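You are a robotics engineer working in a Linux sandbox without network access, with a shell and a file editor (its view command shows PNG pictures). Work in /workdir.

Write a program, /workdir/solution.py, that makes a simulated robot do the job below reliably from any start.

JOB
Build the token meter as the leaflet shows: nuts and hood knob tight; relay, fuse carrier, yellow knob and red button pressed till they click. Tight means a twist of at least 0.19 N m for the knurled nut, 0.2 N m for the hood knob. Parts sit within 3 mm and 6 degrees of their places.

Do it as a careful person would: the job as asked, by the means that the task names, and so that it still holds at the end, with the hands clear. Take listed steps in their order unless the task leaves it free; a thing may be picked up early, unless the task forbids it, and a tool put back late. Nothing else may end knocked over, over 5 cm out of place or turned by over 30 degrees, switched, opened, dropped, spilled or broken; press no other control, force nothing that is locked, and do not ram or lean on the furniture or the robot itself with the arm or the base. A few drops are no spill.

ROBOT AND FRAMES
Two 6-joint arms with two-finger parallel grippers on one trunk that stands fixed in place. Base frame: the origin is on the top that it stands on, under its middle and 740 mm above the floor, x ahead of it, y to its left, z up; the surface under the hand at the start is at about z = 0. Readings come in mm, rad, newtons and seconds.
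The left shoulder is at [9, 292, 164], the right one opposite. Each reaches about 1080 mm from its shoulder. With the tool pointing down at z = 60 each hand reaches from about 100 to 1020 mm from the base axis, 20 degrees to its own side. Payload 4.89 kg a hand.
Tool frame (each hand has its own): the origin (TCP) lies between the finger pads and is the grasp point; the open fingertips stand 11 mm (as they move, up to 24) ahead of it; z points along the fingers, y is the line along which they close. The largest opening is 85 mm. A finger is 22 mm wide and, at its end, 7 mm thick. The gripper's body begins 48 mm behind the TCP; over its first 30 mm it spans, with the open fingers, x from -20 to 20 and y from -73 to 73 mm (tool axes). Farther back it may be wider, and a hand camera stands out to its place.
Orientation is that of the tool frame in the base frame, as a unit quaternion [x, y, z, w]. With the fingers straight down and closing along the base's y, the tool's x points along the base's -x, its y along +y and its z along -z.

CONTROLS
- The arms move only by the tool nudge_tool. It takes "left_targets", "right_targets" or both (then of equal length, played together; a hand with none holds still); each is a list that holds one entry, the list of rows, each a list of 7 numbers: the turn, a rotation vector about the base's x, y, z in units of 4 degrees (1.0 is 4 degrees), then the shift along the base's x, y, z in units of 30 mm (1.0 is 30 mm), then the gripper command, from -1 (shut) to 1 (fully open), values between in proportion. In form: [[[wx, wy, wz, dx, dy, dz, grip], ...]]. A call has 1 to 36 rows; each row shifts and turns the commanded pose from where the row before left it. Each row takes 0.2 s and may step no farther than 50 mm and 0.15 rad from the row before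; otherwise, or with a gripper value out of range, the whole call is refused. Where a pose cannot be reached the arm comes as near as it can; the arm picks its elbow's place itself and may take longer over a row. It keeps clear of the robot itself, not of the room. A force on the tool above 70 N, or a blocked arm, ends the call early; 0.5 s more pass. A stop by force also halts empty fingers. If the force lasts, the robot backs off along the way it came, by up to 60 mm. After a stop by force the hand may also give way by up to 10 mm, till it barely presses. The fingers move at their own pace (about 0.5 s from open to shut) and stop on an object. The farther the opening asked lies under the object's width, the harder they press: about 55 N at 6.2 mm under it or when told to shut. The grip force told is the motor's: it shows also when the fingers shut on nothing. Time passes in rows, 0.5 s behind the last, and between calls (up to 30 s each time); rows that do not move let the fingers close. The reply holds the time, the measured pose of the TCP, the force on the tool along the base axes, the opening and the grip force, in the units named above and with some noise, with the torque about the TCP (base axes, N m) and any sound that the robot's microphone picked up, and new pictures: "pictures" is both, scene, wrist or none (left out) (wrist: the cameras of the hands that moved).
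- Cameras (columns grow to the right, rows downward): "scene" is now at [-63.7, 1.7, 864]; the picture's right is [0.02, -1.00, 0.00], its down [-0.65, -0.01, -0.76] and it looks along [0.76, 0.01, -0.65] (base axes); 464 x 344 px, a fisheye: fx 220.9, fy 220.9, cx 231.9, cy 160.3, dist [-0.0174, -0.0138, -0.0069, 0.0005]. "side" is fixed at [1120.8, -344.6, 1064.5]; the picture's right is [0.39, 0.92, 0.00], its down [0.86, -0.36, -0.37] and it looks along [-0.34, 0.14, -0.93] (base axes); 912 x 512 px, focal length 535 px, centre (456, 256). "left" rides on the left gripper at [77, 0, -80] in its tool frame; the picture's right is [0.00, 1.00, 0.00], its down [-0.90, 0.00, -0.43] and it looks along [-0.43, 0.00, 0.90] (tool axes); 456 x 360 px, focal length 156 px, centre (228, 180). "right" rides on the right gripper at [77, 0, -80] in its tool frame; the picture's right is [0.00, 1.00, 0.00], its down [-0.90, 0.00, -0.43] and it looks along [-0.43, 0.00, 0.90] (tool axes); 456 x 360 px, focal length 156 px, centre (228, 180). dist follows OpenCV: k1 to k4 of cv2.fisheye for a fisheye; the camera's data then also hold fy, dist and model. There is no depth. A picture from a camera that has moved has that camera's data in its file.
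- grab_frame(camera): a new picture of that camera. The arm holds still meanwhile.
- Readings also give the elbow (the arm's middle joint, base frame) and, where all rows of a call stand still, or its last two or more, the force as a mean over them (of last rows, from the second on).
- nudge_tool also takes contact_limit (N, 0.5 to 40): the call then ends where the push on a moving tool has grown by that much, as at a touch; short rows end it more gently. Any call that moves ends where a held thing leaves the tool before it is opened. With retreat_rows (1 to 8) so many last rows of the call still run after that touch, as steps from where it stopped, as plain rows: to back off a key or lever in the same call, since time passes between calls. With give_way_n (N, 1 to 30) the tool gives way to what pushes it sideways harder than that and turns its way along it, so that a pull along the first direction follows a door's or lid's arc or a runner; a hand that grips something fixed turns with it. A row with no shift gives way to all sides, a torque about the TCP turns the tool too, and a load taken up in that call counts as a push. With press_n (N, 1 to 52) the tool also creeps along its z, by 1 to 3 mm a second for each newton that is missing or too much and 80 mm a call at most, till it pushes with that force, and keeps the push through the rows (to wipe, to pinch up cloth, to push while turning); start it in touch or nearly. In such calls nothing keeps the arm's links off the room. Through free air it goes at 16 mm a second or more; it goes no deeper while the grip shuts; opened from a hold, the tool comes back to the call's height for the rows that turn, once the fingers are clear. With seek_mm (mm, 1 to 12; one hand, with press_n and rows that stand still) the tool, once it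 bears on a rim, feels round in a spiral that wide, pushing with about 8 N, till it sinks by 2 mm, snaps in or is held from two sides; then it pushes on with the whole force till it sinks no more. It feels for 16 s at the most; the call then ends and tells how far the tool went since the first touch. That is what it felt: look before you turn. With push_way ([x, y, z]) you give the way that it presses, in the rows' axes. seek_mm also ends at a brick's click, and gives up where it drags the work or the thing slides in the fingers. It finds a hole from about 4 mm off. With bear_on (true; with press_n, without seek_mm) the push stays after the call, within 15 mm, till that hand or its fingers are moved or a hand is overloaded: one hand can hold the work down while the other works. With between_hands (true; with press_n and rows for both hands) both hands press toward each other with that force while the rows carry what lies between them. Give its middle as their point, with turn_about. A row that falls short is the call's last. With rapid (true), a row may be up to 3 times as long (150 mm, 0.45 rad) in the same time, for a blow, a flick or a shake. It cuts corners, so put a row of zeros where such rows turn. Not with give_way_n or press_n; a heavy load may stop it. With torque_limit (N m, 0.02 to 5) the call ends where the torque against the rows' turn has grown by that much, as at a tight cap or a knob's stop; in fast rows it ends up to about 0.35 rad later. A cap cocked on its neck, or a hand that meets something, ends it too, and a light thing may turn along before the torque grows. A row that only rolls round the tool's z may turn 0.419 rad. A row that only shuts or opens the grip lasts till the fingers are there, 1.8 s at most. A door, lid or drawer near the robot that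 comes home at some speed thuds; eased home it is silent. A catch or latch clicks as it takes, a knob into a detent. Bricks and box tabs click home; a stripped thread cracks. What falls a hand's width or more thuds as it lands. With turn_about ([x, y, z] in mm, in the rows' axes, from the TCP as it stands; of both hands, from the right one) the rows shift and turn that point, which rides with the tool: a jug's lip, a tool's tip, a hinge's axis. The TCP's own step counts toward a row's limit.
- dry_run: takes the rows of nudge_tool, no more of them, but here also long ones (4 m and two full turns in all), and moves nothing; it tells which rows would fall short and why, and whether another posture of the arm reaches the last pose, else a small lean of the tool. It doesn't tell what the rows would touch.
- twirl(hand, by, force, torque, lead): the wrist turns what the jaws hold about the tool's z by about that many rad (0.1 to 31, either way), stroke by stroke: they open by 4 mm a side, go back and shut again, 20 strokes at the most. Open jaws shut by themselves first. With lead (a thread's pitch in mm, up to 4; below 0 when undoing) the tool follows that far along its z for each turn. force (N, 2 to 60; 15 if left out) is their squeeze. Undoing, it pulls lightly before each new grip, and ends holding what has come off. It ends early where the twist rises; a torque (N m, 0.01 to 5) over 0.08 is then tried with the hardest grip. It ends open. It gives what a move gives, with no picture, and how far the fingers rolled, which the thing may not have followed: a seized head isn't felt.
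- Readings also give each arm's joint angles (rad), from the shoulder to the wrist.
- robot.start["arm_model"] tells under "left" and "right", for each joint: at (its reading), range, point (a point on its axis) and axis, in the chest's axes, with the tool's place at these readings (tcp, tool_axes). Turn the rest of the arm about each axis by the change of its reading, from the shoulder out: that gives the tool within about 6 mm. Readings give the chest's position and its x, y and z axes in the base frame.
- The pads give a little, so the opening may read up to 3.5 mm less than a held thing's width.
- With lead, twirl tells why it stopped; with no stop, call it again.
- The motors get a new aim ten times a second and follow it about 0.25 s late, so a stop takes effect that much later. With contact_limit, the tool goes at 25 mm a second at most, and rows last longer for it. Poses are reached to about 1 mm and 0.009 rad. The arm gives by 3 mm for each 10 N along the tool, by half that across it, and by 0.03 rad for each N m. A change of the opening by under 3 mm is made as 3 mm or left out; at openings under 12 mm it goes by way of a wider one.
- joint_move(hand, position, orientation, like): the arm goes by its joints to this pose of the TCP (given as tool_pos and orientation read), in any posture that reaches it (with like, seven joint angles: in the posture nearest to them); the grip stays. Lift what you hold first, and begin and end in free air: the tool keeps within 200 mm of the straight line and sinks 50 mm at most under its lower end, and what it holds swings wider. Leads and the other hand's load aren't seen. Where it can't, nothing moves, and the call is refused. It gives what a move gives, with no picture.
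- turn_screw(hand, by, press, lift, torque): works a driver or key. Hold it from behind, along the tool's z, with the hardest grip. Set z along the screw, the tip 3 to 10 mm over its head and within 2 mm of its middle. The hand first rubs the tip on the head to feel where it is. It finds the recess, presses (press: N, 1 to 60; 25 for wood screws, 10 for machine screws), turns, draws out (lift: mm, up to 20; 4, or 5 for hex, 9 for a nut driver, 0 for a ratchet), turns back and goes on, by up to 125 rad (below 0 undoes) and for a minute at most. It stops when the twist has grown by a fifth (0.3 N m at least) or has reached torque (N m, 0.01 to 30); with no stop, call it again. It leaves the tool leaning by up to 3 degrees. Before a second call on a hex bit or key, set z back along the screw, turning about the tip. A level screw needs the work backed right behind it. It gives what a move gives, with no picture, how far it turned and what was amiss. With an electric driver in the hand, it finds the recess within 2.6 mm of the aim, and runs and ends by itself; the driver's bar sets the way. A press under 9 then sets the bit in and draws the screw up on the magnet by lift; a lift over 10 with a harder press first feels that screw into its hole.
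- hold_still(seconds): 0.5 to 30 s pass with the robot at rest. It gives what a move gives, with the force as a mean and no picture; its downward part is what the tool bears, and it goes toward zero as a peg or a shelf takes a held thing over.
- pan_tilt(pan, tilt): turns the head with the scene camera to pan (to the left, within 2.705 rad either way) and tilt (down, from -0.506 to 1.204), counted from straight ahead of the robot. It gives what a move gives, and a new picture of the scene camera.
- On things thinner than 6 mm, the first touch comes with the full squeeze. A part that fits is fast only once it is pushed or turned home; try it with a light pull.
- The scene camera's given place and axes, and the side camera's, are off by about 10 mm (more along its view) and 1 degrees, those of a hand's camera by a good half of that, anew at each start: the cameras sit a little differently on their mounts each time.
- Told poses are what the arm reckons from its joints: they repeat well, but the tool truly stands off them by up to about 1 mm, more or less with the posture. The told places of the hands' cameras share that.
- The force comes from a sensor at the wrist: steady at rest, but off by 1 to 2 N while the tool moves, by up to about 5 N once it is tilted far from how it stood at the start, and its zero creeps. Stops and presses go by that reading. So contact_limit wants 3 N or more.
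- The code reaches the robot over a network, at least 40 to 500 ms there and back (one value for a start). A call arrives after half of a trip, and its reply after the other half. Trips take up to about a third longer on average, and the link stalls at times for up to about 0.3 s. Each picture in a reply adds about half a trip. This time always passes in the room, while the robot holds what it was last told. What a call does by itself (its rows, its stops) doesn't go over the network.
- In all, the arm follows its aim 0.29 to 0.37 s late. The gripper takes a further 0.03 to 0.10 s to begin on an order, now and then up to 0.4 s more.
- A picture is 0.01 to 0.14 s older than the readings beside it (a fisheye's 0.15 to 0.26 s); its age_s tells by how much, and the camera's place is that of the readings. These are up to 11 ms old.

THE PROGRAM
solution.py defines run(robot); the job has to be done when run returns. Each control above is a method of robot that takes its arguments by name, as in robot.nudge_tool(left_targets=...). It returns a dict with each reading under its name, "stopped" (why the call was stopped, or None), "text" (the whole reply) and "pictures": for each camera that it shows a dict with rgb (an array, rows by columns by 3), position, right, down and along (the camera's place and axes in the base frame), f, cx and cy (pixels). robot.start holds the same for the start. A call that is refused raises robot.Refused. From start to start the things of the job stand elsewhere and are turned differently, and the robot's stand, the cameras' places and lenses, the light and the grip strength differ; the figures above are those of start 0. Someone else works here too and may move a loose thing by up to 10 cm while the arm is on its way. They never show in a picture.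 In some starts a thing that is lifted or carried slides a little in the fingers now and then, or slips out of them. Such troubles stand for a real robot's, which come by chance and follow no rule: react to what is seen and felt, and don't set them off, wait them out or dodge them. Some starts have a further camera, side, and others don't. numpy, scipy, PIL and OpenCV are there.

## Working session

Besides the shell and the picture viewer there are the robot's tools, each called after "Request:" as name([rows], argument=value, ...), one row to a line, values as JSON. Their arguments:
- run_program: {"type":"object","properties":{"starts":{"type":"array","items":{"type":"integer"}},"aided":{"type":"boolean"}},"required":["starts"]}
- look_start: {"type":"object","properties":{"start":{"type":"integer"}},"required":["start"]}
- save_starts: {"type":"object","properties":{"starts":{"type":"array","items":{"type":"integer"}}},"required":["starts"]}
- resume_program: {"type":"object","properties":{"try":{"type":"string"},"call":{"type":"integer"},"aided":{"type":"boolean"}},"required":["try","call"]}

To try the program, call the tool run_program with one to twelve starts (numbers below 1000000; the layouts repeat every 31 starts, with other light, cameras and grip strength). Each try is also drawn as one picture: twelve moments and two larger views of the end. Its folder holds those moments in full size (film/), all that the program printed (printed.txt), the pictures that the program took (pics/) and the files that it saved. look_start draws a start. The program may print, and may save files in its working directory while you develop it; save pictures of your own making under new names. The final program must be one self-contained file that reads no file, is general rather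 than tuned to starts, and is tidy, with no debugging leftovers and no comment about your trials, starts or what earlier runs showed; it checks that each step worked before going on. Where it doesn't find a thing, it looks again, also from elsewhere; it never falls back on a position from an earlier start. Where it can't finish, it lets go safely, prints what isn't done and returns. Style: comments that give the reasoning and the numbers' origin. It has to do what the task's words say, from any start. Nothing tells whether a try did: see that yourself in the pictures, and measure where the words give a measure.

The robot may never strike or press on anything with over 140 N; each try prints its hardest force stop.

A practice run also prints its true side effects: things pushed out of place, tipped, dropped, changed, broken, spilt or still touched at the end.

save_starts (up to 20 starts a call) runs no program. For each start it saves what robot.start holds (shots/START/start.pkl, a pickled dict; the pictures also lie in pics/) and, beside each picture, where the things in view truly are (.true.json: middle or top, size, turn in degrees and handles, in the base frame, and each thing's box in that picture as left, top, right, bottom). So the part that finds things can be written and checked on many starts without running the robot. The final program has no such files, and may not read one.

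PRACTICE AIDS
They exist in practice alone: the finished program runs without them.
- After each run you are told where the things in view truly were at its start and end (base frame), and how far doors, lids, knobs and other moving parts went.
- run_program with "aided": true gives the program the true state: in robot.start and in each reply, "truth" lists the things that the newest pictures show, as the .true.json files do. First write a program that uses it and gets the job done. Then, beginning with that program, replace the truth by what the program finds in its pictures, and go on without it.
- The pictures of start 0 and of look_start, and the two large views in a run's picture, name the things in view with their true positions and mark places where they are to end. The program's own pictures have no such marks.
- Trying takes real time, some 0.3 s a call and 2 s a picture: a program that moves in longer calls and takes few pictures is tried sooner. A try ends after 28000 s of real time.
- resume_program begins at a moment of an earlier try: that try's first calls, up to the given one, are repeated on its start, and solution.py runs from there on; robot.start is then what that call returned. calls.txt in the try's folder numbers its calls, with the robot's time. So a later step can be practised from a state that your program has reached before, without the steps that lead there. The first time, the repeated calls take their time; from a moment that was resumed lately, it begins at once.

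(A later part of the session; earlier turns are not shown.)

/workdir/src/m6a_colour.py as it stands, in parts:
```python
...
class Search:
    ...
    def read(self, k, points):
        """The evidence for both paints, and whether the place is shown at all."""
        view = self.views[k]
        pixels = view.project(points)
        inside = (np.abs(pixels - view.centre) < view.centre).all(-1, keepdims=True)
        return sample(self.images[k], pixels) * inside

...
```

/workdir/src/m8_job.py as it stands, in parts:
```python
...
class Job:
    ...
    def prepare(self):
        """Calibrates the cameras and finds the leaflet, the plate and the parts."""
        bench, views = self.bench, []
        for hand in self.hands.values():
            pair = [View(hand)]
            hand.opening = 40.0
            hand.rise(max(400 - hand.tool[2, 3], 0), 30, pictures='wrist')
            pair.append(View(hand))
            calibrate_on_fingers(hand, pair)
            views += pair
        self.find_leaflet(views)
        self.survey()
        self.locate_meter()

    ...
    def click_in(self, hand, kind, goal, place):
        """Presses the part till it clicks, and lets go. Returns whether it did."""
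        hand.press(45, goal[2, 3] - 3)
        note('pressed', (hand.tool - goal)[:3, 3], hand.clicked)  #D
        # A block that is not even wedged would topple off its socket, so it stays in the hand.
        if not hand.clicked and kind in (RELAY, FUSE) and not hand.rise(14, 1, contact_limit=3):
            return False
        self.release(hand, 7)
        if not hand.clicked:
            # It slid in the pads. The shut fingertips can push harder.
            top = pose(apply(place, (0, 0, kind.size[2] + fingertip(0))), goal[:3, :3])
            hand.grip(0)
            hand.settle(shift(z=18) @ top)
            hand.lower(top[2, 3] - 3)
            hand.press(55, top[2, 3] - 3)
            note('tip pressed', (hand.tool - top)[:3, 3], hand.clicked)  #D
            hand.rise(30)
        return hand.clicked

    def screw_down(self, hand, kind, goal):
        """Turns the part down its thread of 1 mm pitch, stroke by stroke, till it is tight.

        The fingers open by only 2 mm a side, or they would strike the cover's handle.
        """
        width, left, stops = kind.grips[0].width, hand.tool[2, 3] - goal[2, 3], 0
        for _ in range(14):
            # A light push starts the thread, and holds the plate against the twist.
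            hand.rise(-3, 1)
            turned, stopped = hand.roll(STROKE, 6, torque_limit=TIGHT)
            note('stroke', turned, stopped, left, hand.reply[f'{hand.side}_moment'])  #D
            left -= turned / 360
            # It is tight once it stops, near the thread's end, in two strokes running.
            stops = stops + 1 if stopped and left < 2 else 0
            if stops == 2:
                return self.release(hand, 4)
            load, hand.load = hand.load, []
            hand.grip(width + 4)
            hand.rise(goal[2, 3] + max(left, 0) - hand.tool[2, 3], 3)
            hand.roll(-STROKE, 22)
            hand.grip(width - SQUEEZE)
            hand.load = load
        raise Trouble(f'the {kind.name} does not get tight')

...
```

```bash
cd /workdir/runs && grep -v '^\[[0-9]*\]     ' 019_start100/log.txt | grep -v "find \|close \|above \|slide\|recognise\|resync" | cut -c1-170 | awk 'NR>4' | head -130
```

```text
[19] STEP 0 transformer
[20] plan transformer right -10 30 False [ 934.29 -357.     -0.01   -0.     -0.    150.74] [ 910. -340.    0.    0.    0.  120.]
[29] set down 0.27
[32] plan transformer right 0 36 True [ 908.02 -340.07   -0.01   -0.     -0.    119.16] [ 826.91 -289.43    8.     -0.      0.    -89.8 ]
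[41] meter [0.39 0.13 0.02 0.09] 0.77
[44] lowered 0 [ 0.08 -0.07  0.13]
[47] meter [-0.22  0.18 -0.1  -0.12] 0.82
[47] FITTED transformer [-0.05 -0.26  0.55] 0.82
[47] STEP 1 timer board
[48] plan timer board right 0 41 True [ 732.72 -497.31   -0.06    0.      0.    -28.5 ] [ 744.43 -269.5    15.88    0.      0.     90.12]
[57] meter [ 0.12  0.11 -0.03 -0.15] 0.69
[61] lowered 0 [ 0.26 -0.14  0.56]
[64] meter [-0.21 -0.1   0.12  0.  ] 0.8
[64] FITTED timer board [-0.36  0.23 -0.07] 0.78
[64] STEP 2 relay
[65] plan relay right 0 26.0 False [ 628.18 -499.1    10.     46.23   81.12  -46.23] [ 828.   -356.14   10.     90.73   52.38  -90.73]
[71] TROUBLE the fingers closed to 36.4 mm on the relay
[74] plan relay right 0 26.0 False [ 646.65 -428.24   10.    -92.17   50.99   92.17] [ 828.   -356.14   10.     90.73   52.38  -90.73]
[86] set down 0.62
[89] plan relay right 45 26.0 False [ 827.   -356.53    9.99   91.51   51.63  -91.51] [ 820. -370.    0.    0.    0.   30.]
[98] set down 1.26
[101] plan relay right 0 20 True [ 818.85 -371.47   -0.      0.     -0.     28.64] [ 826.43 -244.35    8.     -0.      0.    -89.8 ]
[110] TROUBLE the part slipped out of the right hand
[114] recover relay 1.67 [ 819.4  -370.44   -0.6    -0.15   -0.5    29.55] [0. 0. 1.]
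[115] plan relay right 0 20 True [ 819.53 -370.73   -0.01   -0.     -0.     29.46] [ 826.43 -244.35    8.      0.      0.     90.2 ]
[123] meter [ 0.27 -0.22 -0.04  0.08] 0.8
[125] lowered 0 [0.85 0.41 7.25]
[133] pressed [ 0.95  0.41 -0.35] True
[136] meter [-0.39 -0.15 -0.02 -0.12] 0.83
[136] FITTED relay [0.17 0.84 0.67] 0.74
[136] STEP 3 fuse carrier
[137] plan fuse carrier right 0 24.0 False [ 755.57 -371.58    5.99  -49.88   79.62   49.88] [ 790.   -355.      6.     69.28   69.28  -69.28]
[144] TROUBLE the part slipped out of the right hand
[148] recover fuse carrier 1.97 [ 752.91 -369.87   -0.36   -1.09   -0.08 -132.39] [-1.  0.  0.]
[148] plan fuse carrier right 0 30.0 False [ 763.1  -358.76    5.42   98.28   43.65  -99.91] [ 832.99 -362.5     6.    110.4    29.58 -110.4 ]
[156] set down -0.06
[159] plan fuse carrier right 45 24.0 False [ 833.5  -360.95    6.    110.27   29.77 -110.27] [ 820. -370.    0.    0.    0.   30.]
[168] set down 0.77
[171] plan fuse carrier right 0 12 True [ 817.58 -370.23   -0.01   -0.     -0.     30.94] [ 826.66 -207.52    7.88   -0.      0.    -89.86]
[179] meter [ 0.24 -0.03  0.06  0.1 ] 0.8
[183] lowered 0 [-0.66  0.53  8.78]
[191] pressed [-0.36  0.43 -0.32] True
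[194] meter [-0.12 -0.05 -0.01 -0.11] 0.78
[194] FITTED fuse carrier [-0.1   0.15 -0.25] 0.72
[194] STEP 4 token track
[195] plan token track right -5 20 False [ 918.24 -587.32    0.04    0.     -0.    -65.56] [ 790. -400.    0.    0.    0.   30.]
[203] set down 0.18
[206] plan token track right 0 42 True [ 790.42 -401.85    0.04   -0.      0.     30.18] [ 746.55 -144.62    7.89    0.      0.     90.18]
[214] meter [0.3  0.04 0.03 0.28] 0.79
[216] lowered 0 [ 0.52 -0.7  -0.53]
[219] meter [-0.23 -0.16  0.07  0.41] 0.74
[219] FITTED token track [-0.97 -0.37 -0.21] 0.84
[219] STEP 5 magnet
[220] plan magnet right -15 14 False [ 926.13 -115.47   -0.     -0.     -0.    -19.49] [790. -40.   0.   0.   0.  60.]
[229] set down -0.24
[232] plan magnet right 0 14 True [789.87 -40.66  -0.    -0.    -0.    60.  ] [ 737.51 -132.67   13.41    0.      0.     90.29]
[241] meter [0.25 0.28 0.03 0.29] 0.76
[245] lowered 0 [0.31 0.03 6.67]
[249] lowered 1 [ 1.21 -0.27  6.37]
[253] lowered 2 [0.61 0.83 6.37]
[258] lowered 3 [-0.69  1.23  6.37]
[262] lowered 4 [-1.29  0.03  6.57]
[266] lowered 5 [-0.99 -1.27  6.37]
[270] lowered 6 [ 0.21 -1.17  6.37]
[274] lowered 7 [2.71 0.13 6.67]
[278] lowered 8 [2.11 1.13 6.27]
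[284] lowered 9 [1.41 1.83 6.17]
[290] lowered 10 [-0.59  2.63  6.27]
[294] lowered 11 [-0.89  2.43  6.47]
[299] lowered 12 [-1.79  0.83  6.37]
[303] lowered 13 [-2.29  0.03  6.37]
[308] lowered 14 [-0.99 -1.37  6.37]
[314] lowered 15 [-1.29 -1.97  6.07]
[319] lowered 16 [-0.19 -2.67  6.37]
[323] lowered 17 [ 1.21 -1.97  6.17]
[326] lowered 18 [ 1.81 -1.17 -0.73]
[329] meter [-0.25 -0.25 -0.04  0.02] 0.69
[329] FITTED magnet [-0.87 -0.94 -0.  ] 0.69
[329] STEP 6 gauge rail
[330] plan gauge rail right -35 12 False [974.73 -87.91  -0.     0.    -0.    22.25] [ 670. -130.    0.    0.    0.   90.]
[338] set down -0.42
[341] plan gauge rail right 0 12 True [ 670.35 -130.14   -0.     -0.     -0.     89.46] [ 758.58 -151.56   20.02    0.      0.     90.27]
[350] meter [ 0.23  0.11 -0.08  0.35] 0.77
[353] lowered 0 [ 0.27 -0.04 -0.21]
[356] meter [-0.2  -0.1   0.07  0.01] 0.74
[356] FITTED gauge rail [-0.08 -0.41 -1.  ] 0.74
[356] STEP 7 track cover
[357] plan track cover left 20 28 False [955.76  44.61   0.02  -0.    -0.    88.19] [640. -70.   0.   0.   0. -60.]
[369] set down -0.22
[373] plan track cover right 0 12 True [636.49 -71.19   0.02   0.    -0.   -60.46] [ 746.54 -144.58   32.01    0.      0.     90.26]
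[381] meter [-0.04  0.05 -0.01  0.22] 0.8
[385] lowered 0 [-0.5   0.56 -0.05]
[388] meter [-0.03 -0.04  0.01 -0.01] 0.73
[388] FITTED track cover [-0.33  0.33  0.07] 0.78
[388] STEP 8 knurled nut
[389] plan knurled nut right -15 24.8 False [ 948.79 -295.92   -0.      0.      0.      9.01] [ 910. -310.    0.    0.    0.   30.]
[399] set down 0.05
[402] plan knurled nut right 0 24.8 True [ 911.7  -309.98   -0.      0.      0.     30.  ] [ 754.71 -184.61   35.99    0.      0.     90.26]
[410] meter [ 0.25  0.06 -0.02  0.5 ] 0.79
[415] lowered 0 [ 0.15 -0.33  5.18]
[418] stroke 242.1 False 5.18 [-0.17, -0.02, 0.04]
[425] stroke 320.0 False 4.5 [-0.05, 0.03, 0.02]
[432] stroke 320.0 False 3.61 [-0.19, 0.0, 0.05]
[439] stroke 320.0 False 2.73 [-0.1, 0.0, 0.05]
[446] stroke 320.0 False 1.84 [-0.04, 0.05, 0.03]
[453] stroke 320.0 False 0.95 [-0.21, 0.08, 0.02]
[460] stroke 320.0 False 0.06 [-0.44, -0.04, 0.21]
[466] stroke 10.94 True -0.83 [-0.31, 0.04, -0.22]
[472] stroke 1.37 True -0.86 [-0.09, 0.02, -0.32]
[475] meter [0.05 1.37 0.32 0.15] 0.71
[475] FITTED knurled nut [-0.37 -0.13  0.  ] 0.82
[475] STEP 9 knurled nut
[477] plan knurled nut left 0 24.8 False [892.93 253.95  -0.     0.    -0.    18.01] [670. -10.   0.   0.   0.  30.]
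[486] set down -0.04
[490] plan knurled nut right 0 24.8 True [667.42 -11.11  -0.01  -0.    -0.    30.01] [ 736.41 -104.64   36.15    0.      0.     90.56]
[499] meter [-0.07 -0.2   0.12  0.47] 0.74
[504] lowered 0 [-0.51  0.01  5.5 ]
[507] stroke 235.36 False 5.5 [-0.04, 0.1, 0.05]
[514] stroke 320.0 False 4.85 [-0.11, 0.07, 0.03]
[521] stroke 320.0 False 3.96 [-0.03, 0.03, 0.02]
[528] stroke 320.0 False 3.07 [-0.12, -0.08, 0.03]
[535] stroke 320.0 False 2.18 [-0.14, -0.02, 0.03]
[542] stroke 320.0 False 1.29 [-0.08, -0.03, -0.01]
[549] stroke 320.0 False 0.4 [-0.07, -0.1, 0.01]
[556] stroke 320.0 False -0.48 [-0.1, -0.01, -0.01]
[563] stroke 320.0 False -1.37 [-0.12, -0.05, 0.0]
[570] stroke 320.0 False -2.26 [-0.02, -0.02, -0.01]
[577] stroke 320.0 False -3.15 [-0.06, -0.02, 0.0]
[584] stroke 320.0 False -4.04 [-0.15, -0.09, 0.0]
[591] stroke 320.0 False -4.93 [-0.03, -0.07, 0.02]
```

```bash
cd /workdir/runs && sed -n '/^\[452\] /,/^\[475\] meter/p;/^\[500\] /,/^\[530\] /p' 019_start100/log.txt | sed 's/nudge //; s/contact_limit/cl/; s/pictures/pic/; s/torque_limit/tl/' | cut -c1-190; grep -A14 '^\[460\]\|^\[466\]' 019_start100/text.txt | cut -c1-330 | grep -v "joint\|elbow\|chest\|left"
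```

```text
[452]     r 36 {'tl': 0.3} t 1199.5 [755.1, -184.1, 65.6] F [-2.1, -0.1, 3.9] gap 24.8 47.5  
[453]     r 19 {'tl': 0.3} t 1204.0 [754.7, -184.0, 65.3] F [-2.1, 1.0, 3.9] gap 24.8 47.6  
[453] stroke 320.0 False 0.95 [-0.21, 0.08, 0.02]
[454]     r 2  t 1205.8 [754.7, -184.0, 65.3] F [0.2, 0.1, 0.4] gap 28.4 0.0  
[455]     r 1  t 1206.7 [754.7, -184.0, 65.3] F [-0.1, 0.2, 0.0] gap 28.4 0.0  
[456]     r 16  t 1210.7 [754.6, -184.2, 65.2] F [-1.0, 0.0, 0.1] gap 28.4 0.1  
[457]     r 2  t 1212.5 [754.8, -184.0, 65.5] F [-0.2, 0.9, 0.6] gap 24.0 47.6  
[458]     r 3  t 1213.8 [754.8, -184.0, 65.5] F [-2.4, 0.3, 6.6] gap 24.0 48.1  
[459]     r 36 {'tl': 0.3} t 1221.8 [753.9, -183.8, 65.1] F [-5.7, 0.4, 5.2] gap 24.0 47.9  
[460]     r 19 {'tl': 0.3} t 1226.3 [754.7, -183.9, 64.8] F [-3.1, 0.5, 4.2] gap 24.0 47.1  
[460] stroke 320.0 False 0.06 [-0.44, -0.04, 0.21]
[461]     r 2  t 1228.1 [754.9, -184.3, 64.9] F [0.9, -1.4, 0.7] gap 28.7 0.1  
[462]     r 1  t 1229.1 [754.7, -184.6, 64.9] F [-0.1, -1.5, 0.6] gap 28.7 0.1  
[463]     r 16  t 1233.0 [754.8, -184.4, 65.4] F [-0.8, 0.7, 0.1] gap 29.2 0.0  
[464]     r 2  t 1235.0 [754.8, -184.4, 65.3] F [0.1, 0.9, 0.1] gap 24.8 47.8  
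[465]     r 3  t 1236.4 [754.8, -184.4, 65.3] F [-1.9, -0.4, 6.5] gap 24.8 47.8  
[466]     r 36 {'tl': 0.3} t 1237.8 [754.8, -184.7, 65.2] F [0.4, 1.5, 0.4] gap 24.8 47.7 the torque grew by the amount asked 
[466] resync (np.float64(3.1047184531814374), 161.50499312152425)
[466] stroke 10.94 True -0.83 [-0.31, 0.04, -0.22]
[467]     r 2  t 1239.1 [754.8, -184.6, 65.2] F [-0.7, 0.8, 0.1] gap 28.7 0.1  
[468]     r 1  t 1240.1 [754.6, -184.7, 67.3] F [-0.3, 0.5, -0.4] gap 28.7 0.0  
[469]     r 2  t 1241.3 [754.6, -184.7, 67.2] F [-0.2, 1.0, -0.3] gap 28.7 0.1  
[470]     r 2  t 1242.6 [754.6, -184.4, 67.3] F [-0.6, 1.2, 0.0] gap 24.0 47.4  
[471]     r 3  t 1244.0 [754.6, -184.4, 67.3] F [-2.7, -0.4, 7.2] gap 24.0 48.2  
[472]     r 36 {'tl': 0.3} t 1245.0 [754.8, -184.5, 67.2] F [0.0, 0.7, 0.1] gap 24.0 47.6 the torque grew by the amount asked 
[472] resync (np.float64(2.6829233665780263), 151.85113902806881)
[472] stroke 1.37 True -0.86 [-0.09, 0.02, -0.32]
[473]     r 2  t 1246.2 [754.8, -184.5, 67.2] F [-0.3, 0.5, -0.5] gap 28.1 0.1  
[474]     r 8  t 1248.5 [754.7, -184.2, 107.3] F [0.1, 0.4, -1.0] gap 28.1 0.0  
[475]     r 18 {'pic': 'wrist'} t 1252.9 [754.6, -119.1, 117.5] F [0.2, 0.7, -0.2] gap 85.2 0.1  
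[475] meter [0.05 1.37 0.32 0.15] 0.71
[500]     r 2  t 1324.4 [737.3, -103.5, 83.8] F [-0.7, 0.6, 0.6] gap 24.5 48.3  
[501]     r 1  t 1325.3 [737.1, -104.4, 83.9] F [-0.6, 0.5, 0.3] gap 24.5 47.4  
[502]     r 1  t 1326.3 [737.0, -104.4, 83.8] F [-0.5, 0.6, -0.2] gap 24.5 47.3  
[503]     r 1  t 1327.3 [735.9, -105.1, 83.0] F [-0.2, 0.7, -0.2] gap 24.5 47.9  
[504]     r 10 {'cl': 5} t 1329.3 [735.9, -104.5, 73.8] F [-0.2, 0.8, 1.2] gap 24.5 48.1 the force on the tool changed by as much as was asked 
[504] lowered 0 [-0.51  0.01  5.5 ]
[505]     r 3  t 1330.7 [735.9, -104.6, 73.8] F [-1.7, 0.1, 6.9] gap 24.5 47.6  
[506]     r 36 {'tl': 0.3} t 1338.6 [736.0, -104.5, 73.3] F [-1.4, -0.1, 5.0] gap 24.5 47.5  
[507]     r 5 {'tl': 0.3} t 1340.4 [736.0, -104.5, 73.2] F [-1.4, -0.1, 5.1] gap 24.5 48.1  
[507] stroke 235.36 False 5.5 [-0.04, 0.1, 0.05]
[508]     r 2  t 1342.2 [736.0, -104.5, 73.1] F [-0.3, 0.6, 0.5] gap 29.2 0.1  
[509]     r 1  t 1343.1 [736.0, -104.5, 73.2] F [-0.2, 0.6, 0.5] gap 29.2 0.1  
[510]     r 16  t 1347.4 [735.9, -104.7, 70.6] F [-0.3, 0.3, 0.8] gap 29.2 0.1  
[511]     r 2  t 1349.3 [735.9, -104.6, 70.5] F [-0.7, 0.5, 1.1] gap 24.8 47.3  
[512]     r 3  t 1350.7 [735.9, -104.6, 70.5] F [-2.1, 0.1, 7.1] gap 24.8 48.4  
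[513]     r 36 {'tl': 0.3} t 1358.7 [736.0, -104.7, 70.0] F [-1.3, -0.4, 4.3] gap 24.8 48.2  
[514]     r 19 {'tl': 0.3} t 1363.3 [735.7, -104.6, 69.7] F [-0.5, 0.1, 4.3] gap 24.8 47.9  
[514] stroke 320.0 False 4.85 [-0.11, 0.07, 0.03]
[515]     r 2  t 1365.2 [735.7, -104.6, 69.6] F [-0.1, 0.4, 0.4] gap 28.7 0.2  
[516]     r 1  t 1366.2 [735.7, -104.5, 70.5] F [-0.2, 0.7, 0.3] gap 28.7 0.1  
[517]     r 16  t 1370.2 [736.3, -104.3, 70.5] F [-0.4, 0.2, -0.2] gap 28.7 0.0  
[518]     r 2  t 1372.1 [736.3, -104.4, 70.5] F [-0.3, 0.2, 0.1] gap 24.8 47.4  
[519]     r 3  t 1373.5 [736.3, -104.4, 70.5] F [-2.2, -0.3, 6.1] gap 24.8 48.5  
[520]     r 36 {'tl': 0.3} t 1381.5 [735.8, -104.3, 70.0] F [-2.1, 0.1, 4.6] gap 24.8 48.2  
[521]     r 19 {'tl': 0.3} t 1386.0 [736.2, -104.3, 69.6] F [-1.2, -0.8, 4.9] gap 24.8 47.5  
[521] stroke 320.0 False 3.96 [-0.03, 0.03, 0.02]
[522]     r 2  t 1387.8 [736.2, -104.3, 69.6] F [-0.3, -0.2, 0.1] gap 28.4 0.1  
[523]     r 1  t 1388.8 [736.2, -104.3, 69.6] F [-0.4, 0.0, 0.2] gap 28.4 0.0  
[524]     r 16  t 1392.7 [736.0, -105.0, 69.1] F [-0.3, 0.6, 0.6] gap 28.4 0.1  
[525]     r 2  t 1394.7 [736.0, -104.6, 69.3] F [-0.6, 1.3, 0.6] gap 24.5 48.2  
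[526]     r 3  t 1396.0 [736.0, -104.6, 69.2] F [-2.3, 0.3, 6.9] gap 24.5 48.1  
[527]     r 36 {'tl': 0.3} t 1404.0 [736.0, -104.5, 68.6] F [-1.2, 0.3, 4.1] gap 24.5 48.0  
[528]     r 19 {'tl': 0.3} t 1408.5 [736.1, -104.5, 68.4] F [-2.1, 0.0, 4.4] gap 24.5 48.1  
[528] stroke 320.0 False 3.07 [-0.12, -0.08, 0.03]
[529]     r 2  t 1410.2 [736.1, -104.5, 68.3] F [-0.9, 0.5, 0.1] gap 29.2 0.1  
[530]     r 1  t 1411.1 [736.1, -104.5, 68.4] F [-0.9, 0.4, 0.1] gap 29.2 0.1  
[460] nudge_tool {'torque_limit': 0.3} time_s: 1226.3
right_tool_pos: [754.7, -183.9, 64.8]
right_orientation: [0.969, 0.245, 0.0, 0.0]
right_ft_force: [-3.1, 0.5, 4.2]
right_moment: [-0.44, -0.04, 0.21]
right_finger_gap: 24.0
right_grip_force: 47.1
--
[466] nudge_tool {'torque_limit': 0.3} time_s: 1237.8
right_tool_pos: [754.8, -184.7, 65.2]
right_orientation: [0.98, -0.197, -0.001, 0.001]
right_ft_force: [0.4, 1.5, 0.4]
right_moment: [-0.31, 0.04, -0.22]
right_finger_gap: 24.8
right_grip_force: 47.7
```

View /workdir/runs/019_start100/film.png

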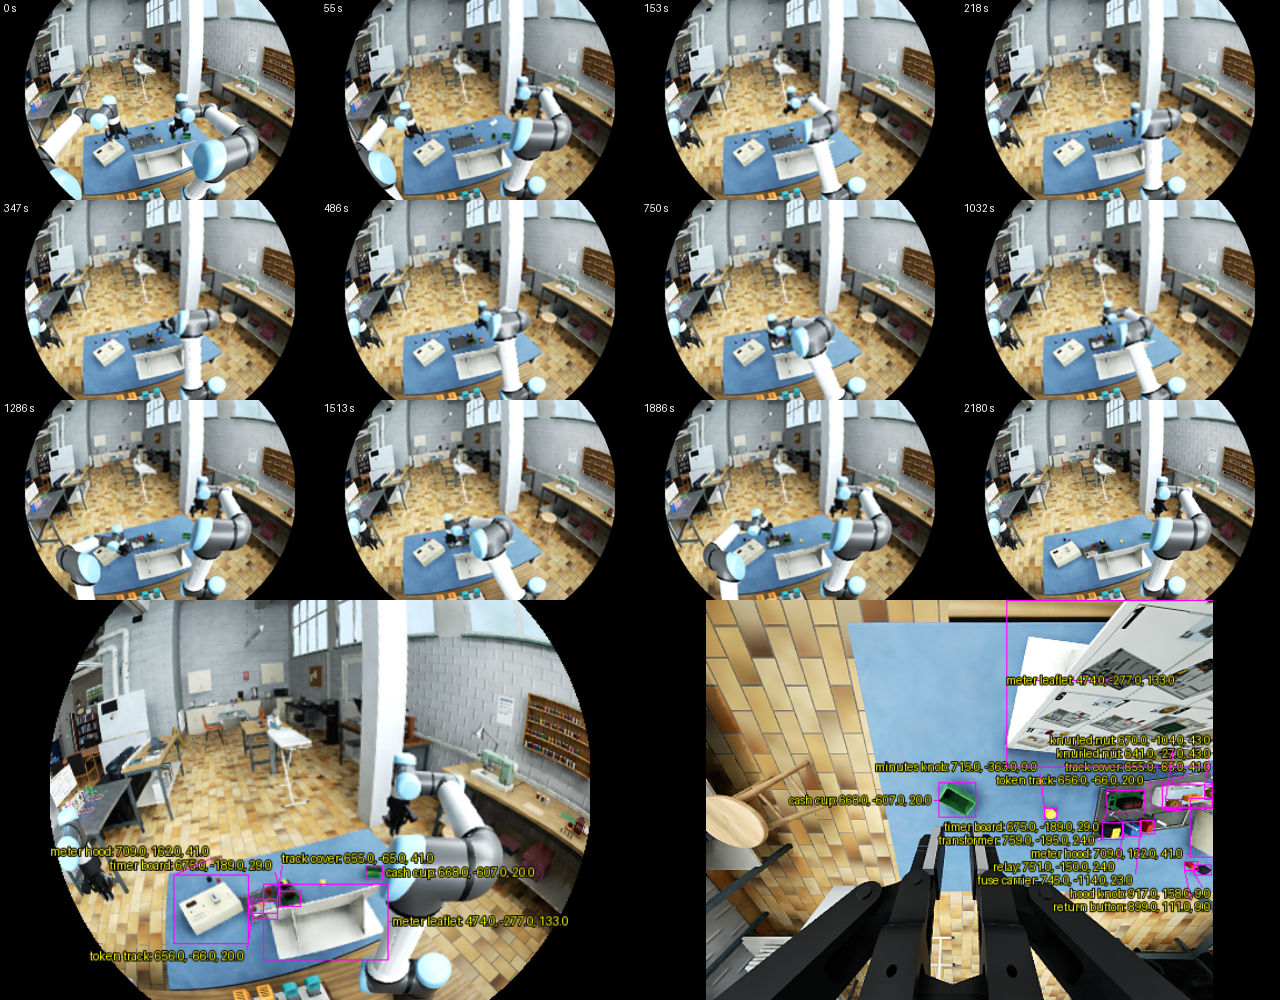

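```bash
cd /workdir/runs && grep -n "heard" 019_start100/text.txt | cut -c1-100; sed -n '/^\[540\] /,/^\[625\] /p' 019_start100/log.txt | sed 's/nudge //; s/contact_limit/cl/; s/pictures/pic/; s/torque_limit/tl/' | cut -c1-150 | grep "tl'\|stroke\|cl'\|r 16\|TROUBLE\|putting" | head -60; python3 - <<'E'
import re
t=open('/workdir/runs/019_start100/text.txt').read()
for m in re.finditer(r'^\[(\d+)\] nudge_tool (\{.*?\}) time_s.*?right_moment: (\[.*?\])',t,re.S|re.M):
    if 452<=int(m[1])<=473 or 538<=int(m[1])<=562: print(m[1],m[2][:4],m[3],end=' | ')
E
```

```text
2812:heard: snap
4053:heard: snap
[541]     r 36 {'tl': 0.3} t 1448.2 [734.5, -104.0, 64.5] F [-7.6, 1.7, 1.6] gap 16.3 0.0  
[542]     r 19 {'tl': 0.3} t 1452.7 [736.0, -105.0, 64.1] F [-0.5, 0.5, 0.2] gap 16.8 0.1  
[542] stroke 320.0 False 1.29 [-0.08, -0.03, -0.01]
[545]     r 16  t 1459.2 [736.2, -105.0, 69.2] F [-0.2, 1.3, 0.8] gap 28.7 0.1  
[548]     r 36 {'tl': 0.3} t 1470.0 [734.5, -104.1, 66.5] F [-6.1, 1.4, 1.7] gap 16.3 0.0  
[549]     r 19 {'tl': 0.3} t 1474.5 [735.9, -104.7, 66.2] F [-0.9, 0.4, 0.1] gap 16.8 0.1  
[549] stroke 320.0 False 0.4 [-0.07, -0.1, 0.01]
[552]     r 16  t 1480.8 [735.8, -104.6, 68.5] F [-0.3, 0.3, -0.1] gap 28.7 0.1  
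[555]     r 36 {'tl': 0.3} t 1491.5 [734.6, -104.6, 64.9] F [-5.1, 1.4, -0.9] gap 16.3 0.1  
[556]     r 19 {'tl': 0.3} t 1496.1 [736.2, -105.0, 65.7] F [-0.3, 0.6, 0.3] gap 16.8 0.1  
[556] stroke 320.0 False -0.48 [-0.1, -0.01, -0.01]
[559]     r 16  t 1502.4 [736.2, -104.8, 67.9] F [-1.1, 0.7, 0.7] gap 28.7 0.1  
[562]     r 36 {'tl': 0.3} t 1513.1 [734.6, -103.5, 64.7] F [-4.7, 1.8, 0.7] gap 16.3 0.1  
[563]     r 19 {'tl': 0.3} t 1517.6 [735.9, -105.0, 64.6] F [-0.6, 0.7, 0.4] gap 16.8 0.0  
[563] stroke 320.0 False -1.37 [-0.12, -0.05, 0.0]
[566]     r 16  t 1524.3 [736.1, -104.7, 69.0] F [-0.3, 1.0, -0.2] gap 28.7 0.1  
[569]     r 36 {'tl': 0.3} t 1535.1 [734.5, -103.5, 65.5] F [-5.0, 1.1, 1.4] gap 16.3 0.0  
[570]     r 19 {'tl': 0.3} t 1539.7 [736.4, -104.7, 65.5] F [-0.2, 0.0, 0.8] gap 16.8 0.0  
[570] stroke 320.0 False -2.26 [-0.02, -0.02, -0.01]
[573]     r 16  t 1546.0 [736.1, -104.4, 68.2] F [-0.5, -0.4, 0.2] gap 28.7 0.1  
[576]     r 36 {'tl': 0.3} t 1556.7 [734.9, -103.7, 65.4] F [-6.9, 0.9, 1.3] gap 16.3 0.0  
[577]     r 19 {'tl': 0.3} t 1561.3 [735.7, -105.1, 65.4] F [-0.5, 0.4, 0.7] gap 16.8 0.0  
[577] stroke 320.0 False -3.15 [-0.06, -0.02, 0.0]
[580]     r 16  t 1567.6 [736.1, -104.9, 68.5] F [-1.0, 0.0, 0.6] gap 28.7 0.1  
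[583]     r 36 {'tl': 0.3} t 1578.3 [734.5, -103.7, 65.3] F [-5.2, 1.9, -0.6] gap 16.3 0.1  
[584]     r 19 {'tl': 0.3} t 1582.8 [735.6, -104.9, 65.3] F [-0.9, 1.0, -0.4] gap 16.8 0.2  
[584] stroke 320.0 False -4.04 [-0.15, -0.09, 0.0]
[587]     r 16  t 1589.1 [736.0, -104.4, 68.4] F [0.0, 0.2, -0.2] gap 28.7 0.0  
[590]     r 36 {'tl': 0.3} t 1599.8 [734.9, -104.5, 65.2] F [-3.6, 1.3, 0.4] gap 16.8 0.1  
[591]     r 19 {'tl': 0.3} t 1604.3 [736.4, -104.7, 65.1] F [-0.7, 0.1, 0.3] gap 16.8 0.1  
[591] stroke 320.0 False -4.93 [-0.03, -0.07, 0.02]
[594]     r 16  t 1610.8 [735.7, -104.3, 68.0] F [-0.8, 0.1, 0.2] gap 28.7 0.0  
[597]     r 36 {'tl': 0.3} t 1621.5 [734.9, -104.2, 65.8] F [-4.1, 1.8, 0.7] gap 16.8 0.1  
[598]     r 19 {'tl': 0.3} t 1626.0 [736.7, -104.8, 65.9] F [-0.4, -0.2, 0.3] gap 16.8 0.0  
[598] stroke 320.0 False -5.82 [0.01, -0.03, 0.0]
[601]     r 16  t 1632.5 [735.9, -104.3, 68.5] F [0.7, 0.3, 1.1] gap 28.7 0.1  
[602] putting back the knurled nut does not get tight
[603]     r 8 {'cl': 4} t 1636.3 [735.8, -104.7, 92.5] F [0.0, 0.5, -0.1] gap 16.8 0.0  
[605]     r 12 {'cl': 4} t 1646.6 [668.4, -9.8, 24.9] F [-1.1, 0.0, 1.1] gap 16.8 0.0 the force on the tool changed by as much as was asked 
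[609]     r 16 {'pic': 'wrist'} t 1659.3 [784.1, -187.2, 120.4] F [-0.8, 0.0, 0.6] gap 85.2 0.0  
[614]     r 16 {'pic': 'wrist'} t 1701.2 [800.2, -177.2, 120.1] F [-0.3, 0.7, 0.5] gap 85.2 0.1  
[617] TROUBLE the knurled nut does not get tight
[619]     r 16 {'pic': 'wrist'} t 1729.3 [666.4, -1.0, 120.5] F [0.3, 0.0, 0.4] gap 85.2 0.2  
[622]     r 16 {'pic': 'wrist'} t 1750.0 [764.3, -78.9, 119.8] F [-0.2, 0.3, 0.5] gap 85.2 0.0  
452 {'to [-0.11, 0.02, 0.04] | 453 {'to [-0.21, 0.08, 0.02] | 454 {} [-0.07, 0.04, 0.0] | 455 {} [-0.09, 0.02, 0.01] | 456 {} [-0.02, -0.08, 0.0] | 457 {} [-0.08, 0.0, 0.0] | 458 {} [-0.1, 0.05, 0.0] | 459 {'to [-0.16, 0.0, 0.04] | 460 {'to [-0.44, -0.04, 0.21] | 461 {} [-0.17, 0.01, -0.01] | 462 {} [-0.13, 0.04, 0.02] | 463 {} [-0.12, -0.08, -0.01] | 464 {} [-0.4, 0.07, 0.06] | 465 {} [-0.22, 0.12, 0.03] | 466 {'to [-0.31, 0.04, -0.22] | 467 {} [-0.15, -0.05, -0.01] | 468 {} [-0.08, 0.01, 0.0] | 469 {} [-0.15, 0.0, -0.01] | 470 {} [0.11, -0.15, 0.08] | 471 {} [-0.01, 0.18, -0.08] | 472 {'to [-0.09, 0.02, -0.32] | 473 {} [-0.1, -0.02, 0.01] | 538 {} [-0.15, -0.03, -0.01] | 539 {} [-0.14, -0.04, 0.01] | 540 {} [-0.14, 0.0, 0.0] | 541 {'to [-0.1, -0.03, 0.12] | 542 {'to [-0.08, -0.03, -0.01] | 543 {} [-0.1, -0.03, -0.01] | 544 {} [-0.05, -0.08, 0.0] | 545 {} [-0.21, 0.01, 0.02] | 546 {} [-0.17, 0.08, 0.02] | 547 {} [-0.21, -0.01, 0.01] | 548 {'to [-0.06, 0.04, 0.09] | 549 {'to [-0.07, -0.1, 0.01] | 550 {} [-0.09, -0.11, 0.02] | 551 {} [-0.13, -0.01, 0.02] | 552 {} [-0.07, -0.02, 0.01] | 553 {} [-0.08, -0.05, 0.02] | 554 {} [-0.05, -0.05, 0.02] | 555 {'to [-0.01, 0.02, 0.09] | 556 {'to [-0.1, -0.01, -0.01] | 557 {} [-0.09, 0.0, -0.01] | 558 {} [-0.08, 0.02, -0.01] | 559 {} [-0.11, -0.12, 0.0] | 560 {} [-0.08, -0.1, -0.02] | 561 {} [-0.08, 0.01,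 0.03] | 562 {'to [-0.04, -0.05, 0.07] | 
```

```bash
cd /workdir/runs && sed -n '/^\[531\] /,/^\[549\] /p' 019_start100/log.txt | sed 's/nudge //; s/contact_limit/cl/; s/pictures/pic/; s/torque_limit/tl/' | cut -c1-150;  sed -n '/^\[602\] /,/^\[660\] /p' 019_start100/log.txt |  sed 's/nudge //; s/contact_limit/cl/; s/pictures/pic/; s/torque_limit/tl/' | grep -v "    r [0-9]* {'pic" | cut -c1-190 | head -70
```

```text
[531]     r 16  t 1415.1 [735.8, -104.6, 68.4] F [-0.3, 1.4, 0.3] gap 29.2 0.1  
[532]     r 2  t 1417.0 [735.9, -104.5, 68.6] F [-1.1, 1.3, 0.4] gap 24.8 48.1  
[533]     r 3  t 1418.3 [735.9, -104.5, 68.6] F [-2.7, 0.6, 6.1] gap 24.8 47.5  
[534]     r 36 {'tl': 0.3} t 1426.3 [736.2, -104.6, 68.0] F [-1.6, 0.2, 4.6] gap 24.8 47.9  
[535]     r 19 {'tl': 0.3} t 1431.0 [736.1, -104.7, 67.7] F [-1.3, 0.5, 4.2] gap 24.8 47.6  
[535] stroke 320.0 False 2.18 [-0.14, -0.02, 0.03]
[536]     r 2  t 1432.6 [735.9, -104.4, 67.7] F [-0.9, 2.0, 0.7] gap 28.4 0.0  
[537]     r 1  t 1433.5 [735.9, -104.4, 67.7] F [-0.9, 2.1, 0.8] gap 28.4 0.1  
[538]     r 16  t 1437.5 [736.3, -105.1, 67.2] F [-0.5, 0.9, 0.3] gap 28.7 0.1  
[539]     r 2  t 1438.8 [736.1, -105.0, 67.4] F [-0.5, 0.9, 0.0] gap 16.8 0.0  
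[540]     r 3  t 1440.2 [735.7, -105.0, 65.2] F [-0.2, 0.7, 0.0] gap 16.8 0.0  
[541]     r 36 {'tl': 0.3} t 1448.2 [734.5, -104.0, 64.5] F [-7.6, 1.7, 1.6] gap 16.3 0.0  
[542]     r 19 {'tl': 0.3} t 1452.7 [736.0, -105.0, 64.1] F [-0.5, 0.5, 0.2] gap 16.8 0.1  
[542] stroke 320.0 False 1.29 [-0.08, -0.03, -0.01]
[543]     r 2  t 1454.1 [735.9, -105.0, 64.0] F [-0.5, 0.6, 0.2] gap 28.7 0.0  
[544]     r 2  t 1455.3 [735.9, -105.0, 69.3] F [-0.8, 0.2, 0.1] gap 28.7 0.1  
[545]     r 16  t 1459.2 [736.2, -105.0, 69.2] F [-0.2, 1.3, 0.8] gap 28.7 0.1  
[546]     r 2  t 1460.6 [736.2, -105.0, 69.1] F [0.2, 1.1, 0.8] gap 16.8 0.0  
[547]     r 3  t 1462.0 [736.0, -105.0, 65.8] F [-0.3, 1.2, 0.4] gap 16.8 0.0  
[548]     r 36 {'tl': 0.3} t 1470.0 [734.5, -104.1, 66.5] F [-6.1, 1.4, 1.7] gap 16.3 0.0  
[549]     r 19 {'tl': 0.3} t 1474.5 [735.9, -104.7, 66.2] F [-0.9, 0.4, 0.1] gap 16.8 0.1  
[602]     r 2  t 1633.9 [735.9, -104.4, 68.3] F [0.8, 0.3, 1.0] gap 16.8 0.1  
[602] putting back the knurled nut does not get tight
[603]     r 8 {'cl': 4} t 1636.3 [735.8, -104.7, 92.5] F [0.0, 0.5, -0.1] gap 16.8 0.0  
[604]     r 31  t 1643.3 [668.7, -9.7, 47.2] F [-0.9, 0.0, 0.9] gap 16.8 0.0  
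[605]     r 12 {'cl': 4} t 1646.6 [668.4, -9.8, 24.9] F [-1.1, 0.0, 1.1] gap 16.8 0.0 the force on the tool changed by as much as was asked 
[605] set down -6.9
[606]     r 2  t 1648.2 [668.4, -9.8, 24.8] F [-0.7, -0.1, 0.6] gap 23.6 0.1  
[607]     r 15  t 1651.9 [668.1, -9.9, 95.5] F [-0.6, 0.6, 0.2] gap 23.6 0.1  
[611]     r 36  t 1674.5 [744.9, -178.3, 138.8] F [-0.7, -0.2, -0.5] gap 85.2 0.0  
[612] meter [-0.48 -4.18 -0.25 -0.2 ] 0.14
[612] find back plate [np.float64(1.92), np.float64(1.63), np.float64(1.0), np.float64(0.99)] [ 799.75 -188.18    0.04    0.      0.01   83.68]
[616]     r 36  t 1716.4 [760.5, -169.2, 138.9] F [-0.9, 0.0, 0.4] gap 85.2 0.0  
[617] meter [-0.17 -0.23 -0.03 -0.14] 0.78
[617] meter [ 0.37  0.1  -0.18 -0.   -0.16  0.21 -0.03  0.02 -0.25  0.  ] 0.78
[617] TROUBLE the knurled nut does not get tight
[618] recognise knurled nut 0.02 [-1.35  0.94  0.03  0.   -0.    0.  ]
[618] find knurled nut [0.0] [667.33 -10.76  -0.03  -0.     0.    30.03]
[620] recognise knurled nut 0.01 [ 0.11  3.19  0.03  0.   -0.    0.  ]
[620] find knurled nut [0.0] [667.33 -10.76  -0.03  -0.     0.    30.03]
[620] find knurled nut [np.float64(1.5), np.float64(1.45), np.float64(1.23), np.float64(1.22)] [765.07 -88.96  35.74   0.58   0.84   9.01]
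[620] recover knurled nut 1.5 [765.07 -88.96  35.74   0.58   0.84   9.01] [0. 0. 1.]
[623] find knurled nut [np.float64(1.51), np.float64(0.86), np.float64(0.82), np.float64(0.81)] [765.72 -88.34  35.45   0.75  -3.33   3.01]
[623] recover knurled nut 1.51 [765.72 -88.34  35.45   0.75  -3.33   3.01] [0. 0. 1.]
[623] plan knurled nut right -15 24.8 False [765.72 -88.34  35.45   0.75  -3.33   3.01] [ 670. -100.    0.    0.    0.    0.]
[624] close [-0.02 -0.86  0.42 -3.44 -0.11  0.01] 0.86
[625] above [-0.36  0.19  0.43  1.3   2.15  0.03] 0.85
[626]     r 1  t 1767.5 [762.2, -85.9, 108.8] F [-0.6, 0.1, 0.9] gap 35.2 0.1  
[627]     r 1  t 1768.5 [763.0, -84.3, 107.8] F [-0.6, -0.1, 1.1] gap 35.2 0.0  
[628]     r 20 {'cl': 5} t 1773.3 [763.2, -85.0, 68.5] F [-0.8, 0.1, 0.6] gap 35.2 0.1  
[630]     r 8  t 1777.7 [761.9, -86.3, 104.5] F [0.8, -5.4, -18.1] gap 24.8 48.0  
[631]     r 10  t 1780.6 [666.3, -96.3, 64.6] F [-12.8, -4.7, 28.7] gap 24.0 46.3  
[632]     r 21 {'cl': 4} t 1782.0 [666.2, -96.7, 62.5] F [0.3, 0.3, -9.8] gap 24.0 44.4 the force on the tool changed by as much as was asked 
[632] set down 30.53
[633]     r 3  t 1783.4 [668.7, -99.7, 90.6] F [3.0, -2.8, -17.4] gap 24.0 45.4  
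[633] putting back something lies where the knurled nut was to be set down
[634]     r 8 {'cl': 4} t 1785.8 [668.2, -99.7, 114.9] F [2.6, -3.4, -17.7] gap 24.5 45.8  
[635]     r 10  t 1788.6 [760.5, -84.5, 83.5] F [-3.4, 5.0, -11.9] gap 24.0 45.6  
[636]     r 12 {'cl': 4} t 1790.1 [761.8, -84.4, 80.3] F [-0.5, -1.9, -15.3] gap 24.0 45.0 the force on the tool changed by as much as was asked 
[636] set down 12.2
[637]     r 3  t 1791.5 [761.3, -85.1, 108.9] F [0.0, -4.7, -17.6] gap 24.5 45.3  
[637] TROUBLE something lies where the knurled nut was to be set down
[638]     r 36 {'cl': 4} t 1792.9 [761.4, -84.2, 107.4] F [1.0, -2.6, -15.9] gap 24.5 45.3 the force on the tool changed by as much as was asked 
[639]     r 2  t 1794.9 [761.1, -83.6, 108.3] F [-1.0, 0.0, 0.7] gap 31.3 0.0  
[640]     r 8  t 1797.3 [761.2, -83.2, 148.2] F [-0.5, 0.3, -0.2] gap 31.3 0.1  
[641] resync (np.float64(3.097407817557659), 0.6170884657200115)
[643] find knurled nut [np.float64(1.54), np.float64(0.9), np.float64(0.84), np.float64(0.83)] [765.07 -76.3   35.38   0.61  -2.61  -2.99]
[643] recover knurled nut 1.54 [765.07 -76.3   35.38   0.61  -2.61  -2.99] [0. 0. 1.]
[643] plan knurled nut right 0 24.8 False [765.07 -76.3   35.38   0.61  -2.61  -2.99] [670. -70.   0.   0.   0.   0.]
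[644] close [-0.03  0.33 -0.09  1.02  0.29  0.02] 0.88
[645] above [-0.44 -0.63  0.54 -2.19  1.8   0.03] 0.89
[646]     r 1  t 1824.0 [765.5, -75.7, 106.1] F [-0.8, -0.2, 0.4] gap 35.2 0.0  
[647]     r 1  t 1824.9 [764.4, -76.3, 107.3] F [-0.1, 0.7, -0.1] gap 35.2 0.1  
[648]     r 21 {'cl': 5} t 1829.9 [764.3, -76.2, 67.4] F [0.1, 0.0, 0.4] gap 35.2 0.1  
[650]     r 8  t 1834.3 [764.7, -77.8, 99.5] F [1.5, -5.2, -17.3] gap 24.5 47.5  
[651]     r 10  t 1837.2 [671.0, -68.9, 66.8] F [-12.3, -4.5, 28.8] gap 24.5 47.1  
[652]     r 22 {'cl': 4} t 1838.9 [670.5, -68.8, 60.5] F [-2.1, -0.9, -9.4] gap 24.5 45.7 the force on the tool changed by as much as was asked 
[652] set down 28.69
[653]     r 3  t 1840.2 [672.2, -70.3, 88.5] F [3.6, -3.6, -18.1] gap 24.0 45.4  
[653] putting back something lies where the knurled nut was to be set down
[654]     r 8 {'cl': 4} t 1842.6 [672.3, -69.9, 112.6] F [2.1, -2.6, -18.7] gap 24.5 46.3  
[655]     r 9  t 1845.2 [764.1, -72.8, 83.1] F [-4.1, 6.6, -12.2] gap 24.0 45.6  
[656]     r 12 {'cl': 4} t 1847.3 [764.2, -72.8, 74.0] F [-0.1, -1.6, -15.6] gap 24.0 46.3 the force on the tool changed by as much as was asked 
[656] set down 6.4
[657]     r 2  t 1848.6 [764.4, -72.0, 73.4] F [-0.5, 0.4, 0.7] gap 30.8 0.0  
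[657] resync (np.float64(4.379080797583795), 0.399683907692441)
[658]     r 8  t 1851.0 [764.1, -72.0, 113.4] F [-0.2, 0.7, -0.1] gap 31.3 0.0  
[658] TROUBLE something lies where the knurled nut was to be set down
[659]     r 10 {'cl': 15} t 1853.8 [763.8, -71.9, 163.6] F [-0.8, 0.3, -0.6] gap 31.3 0.1  
```

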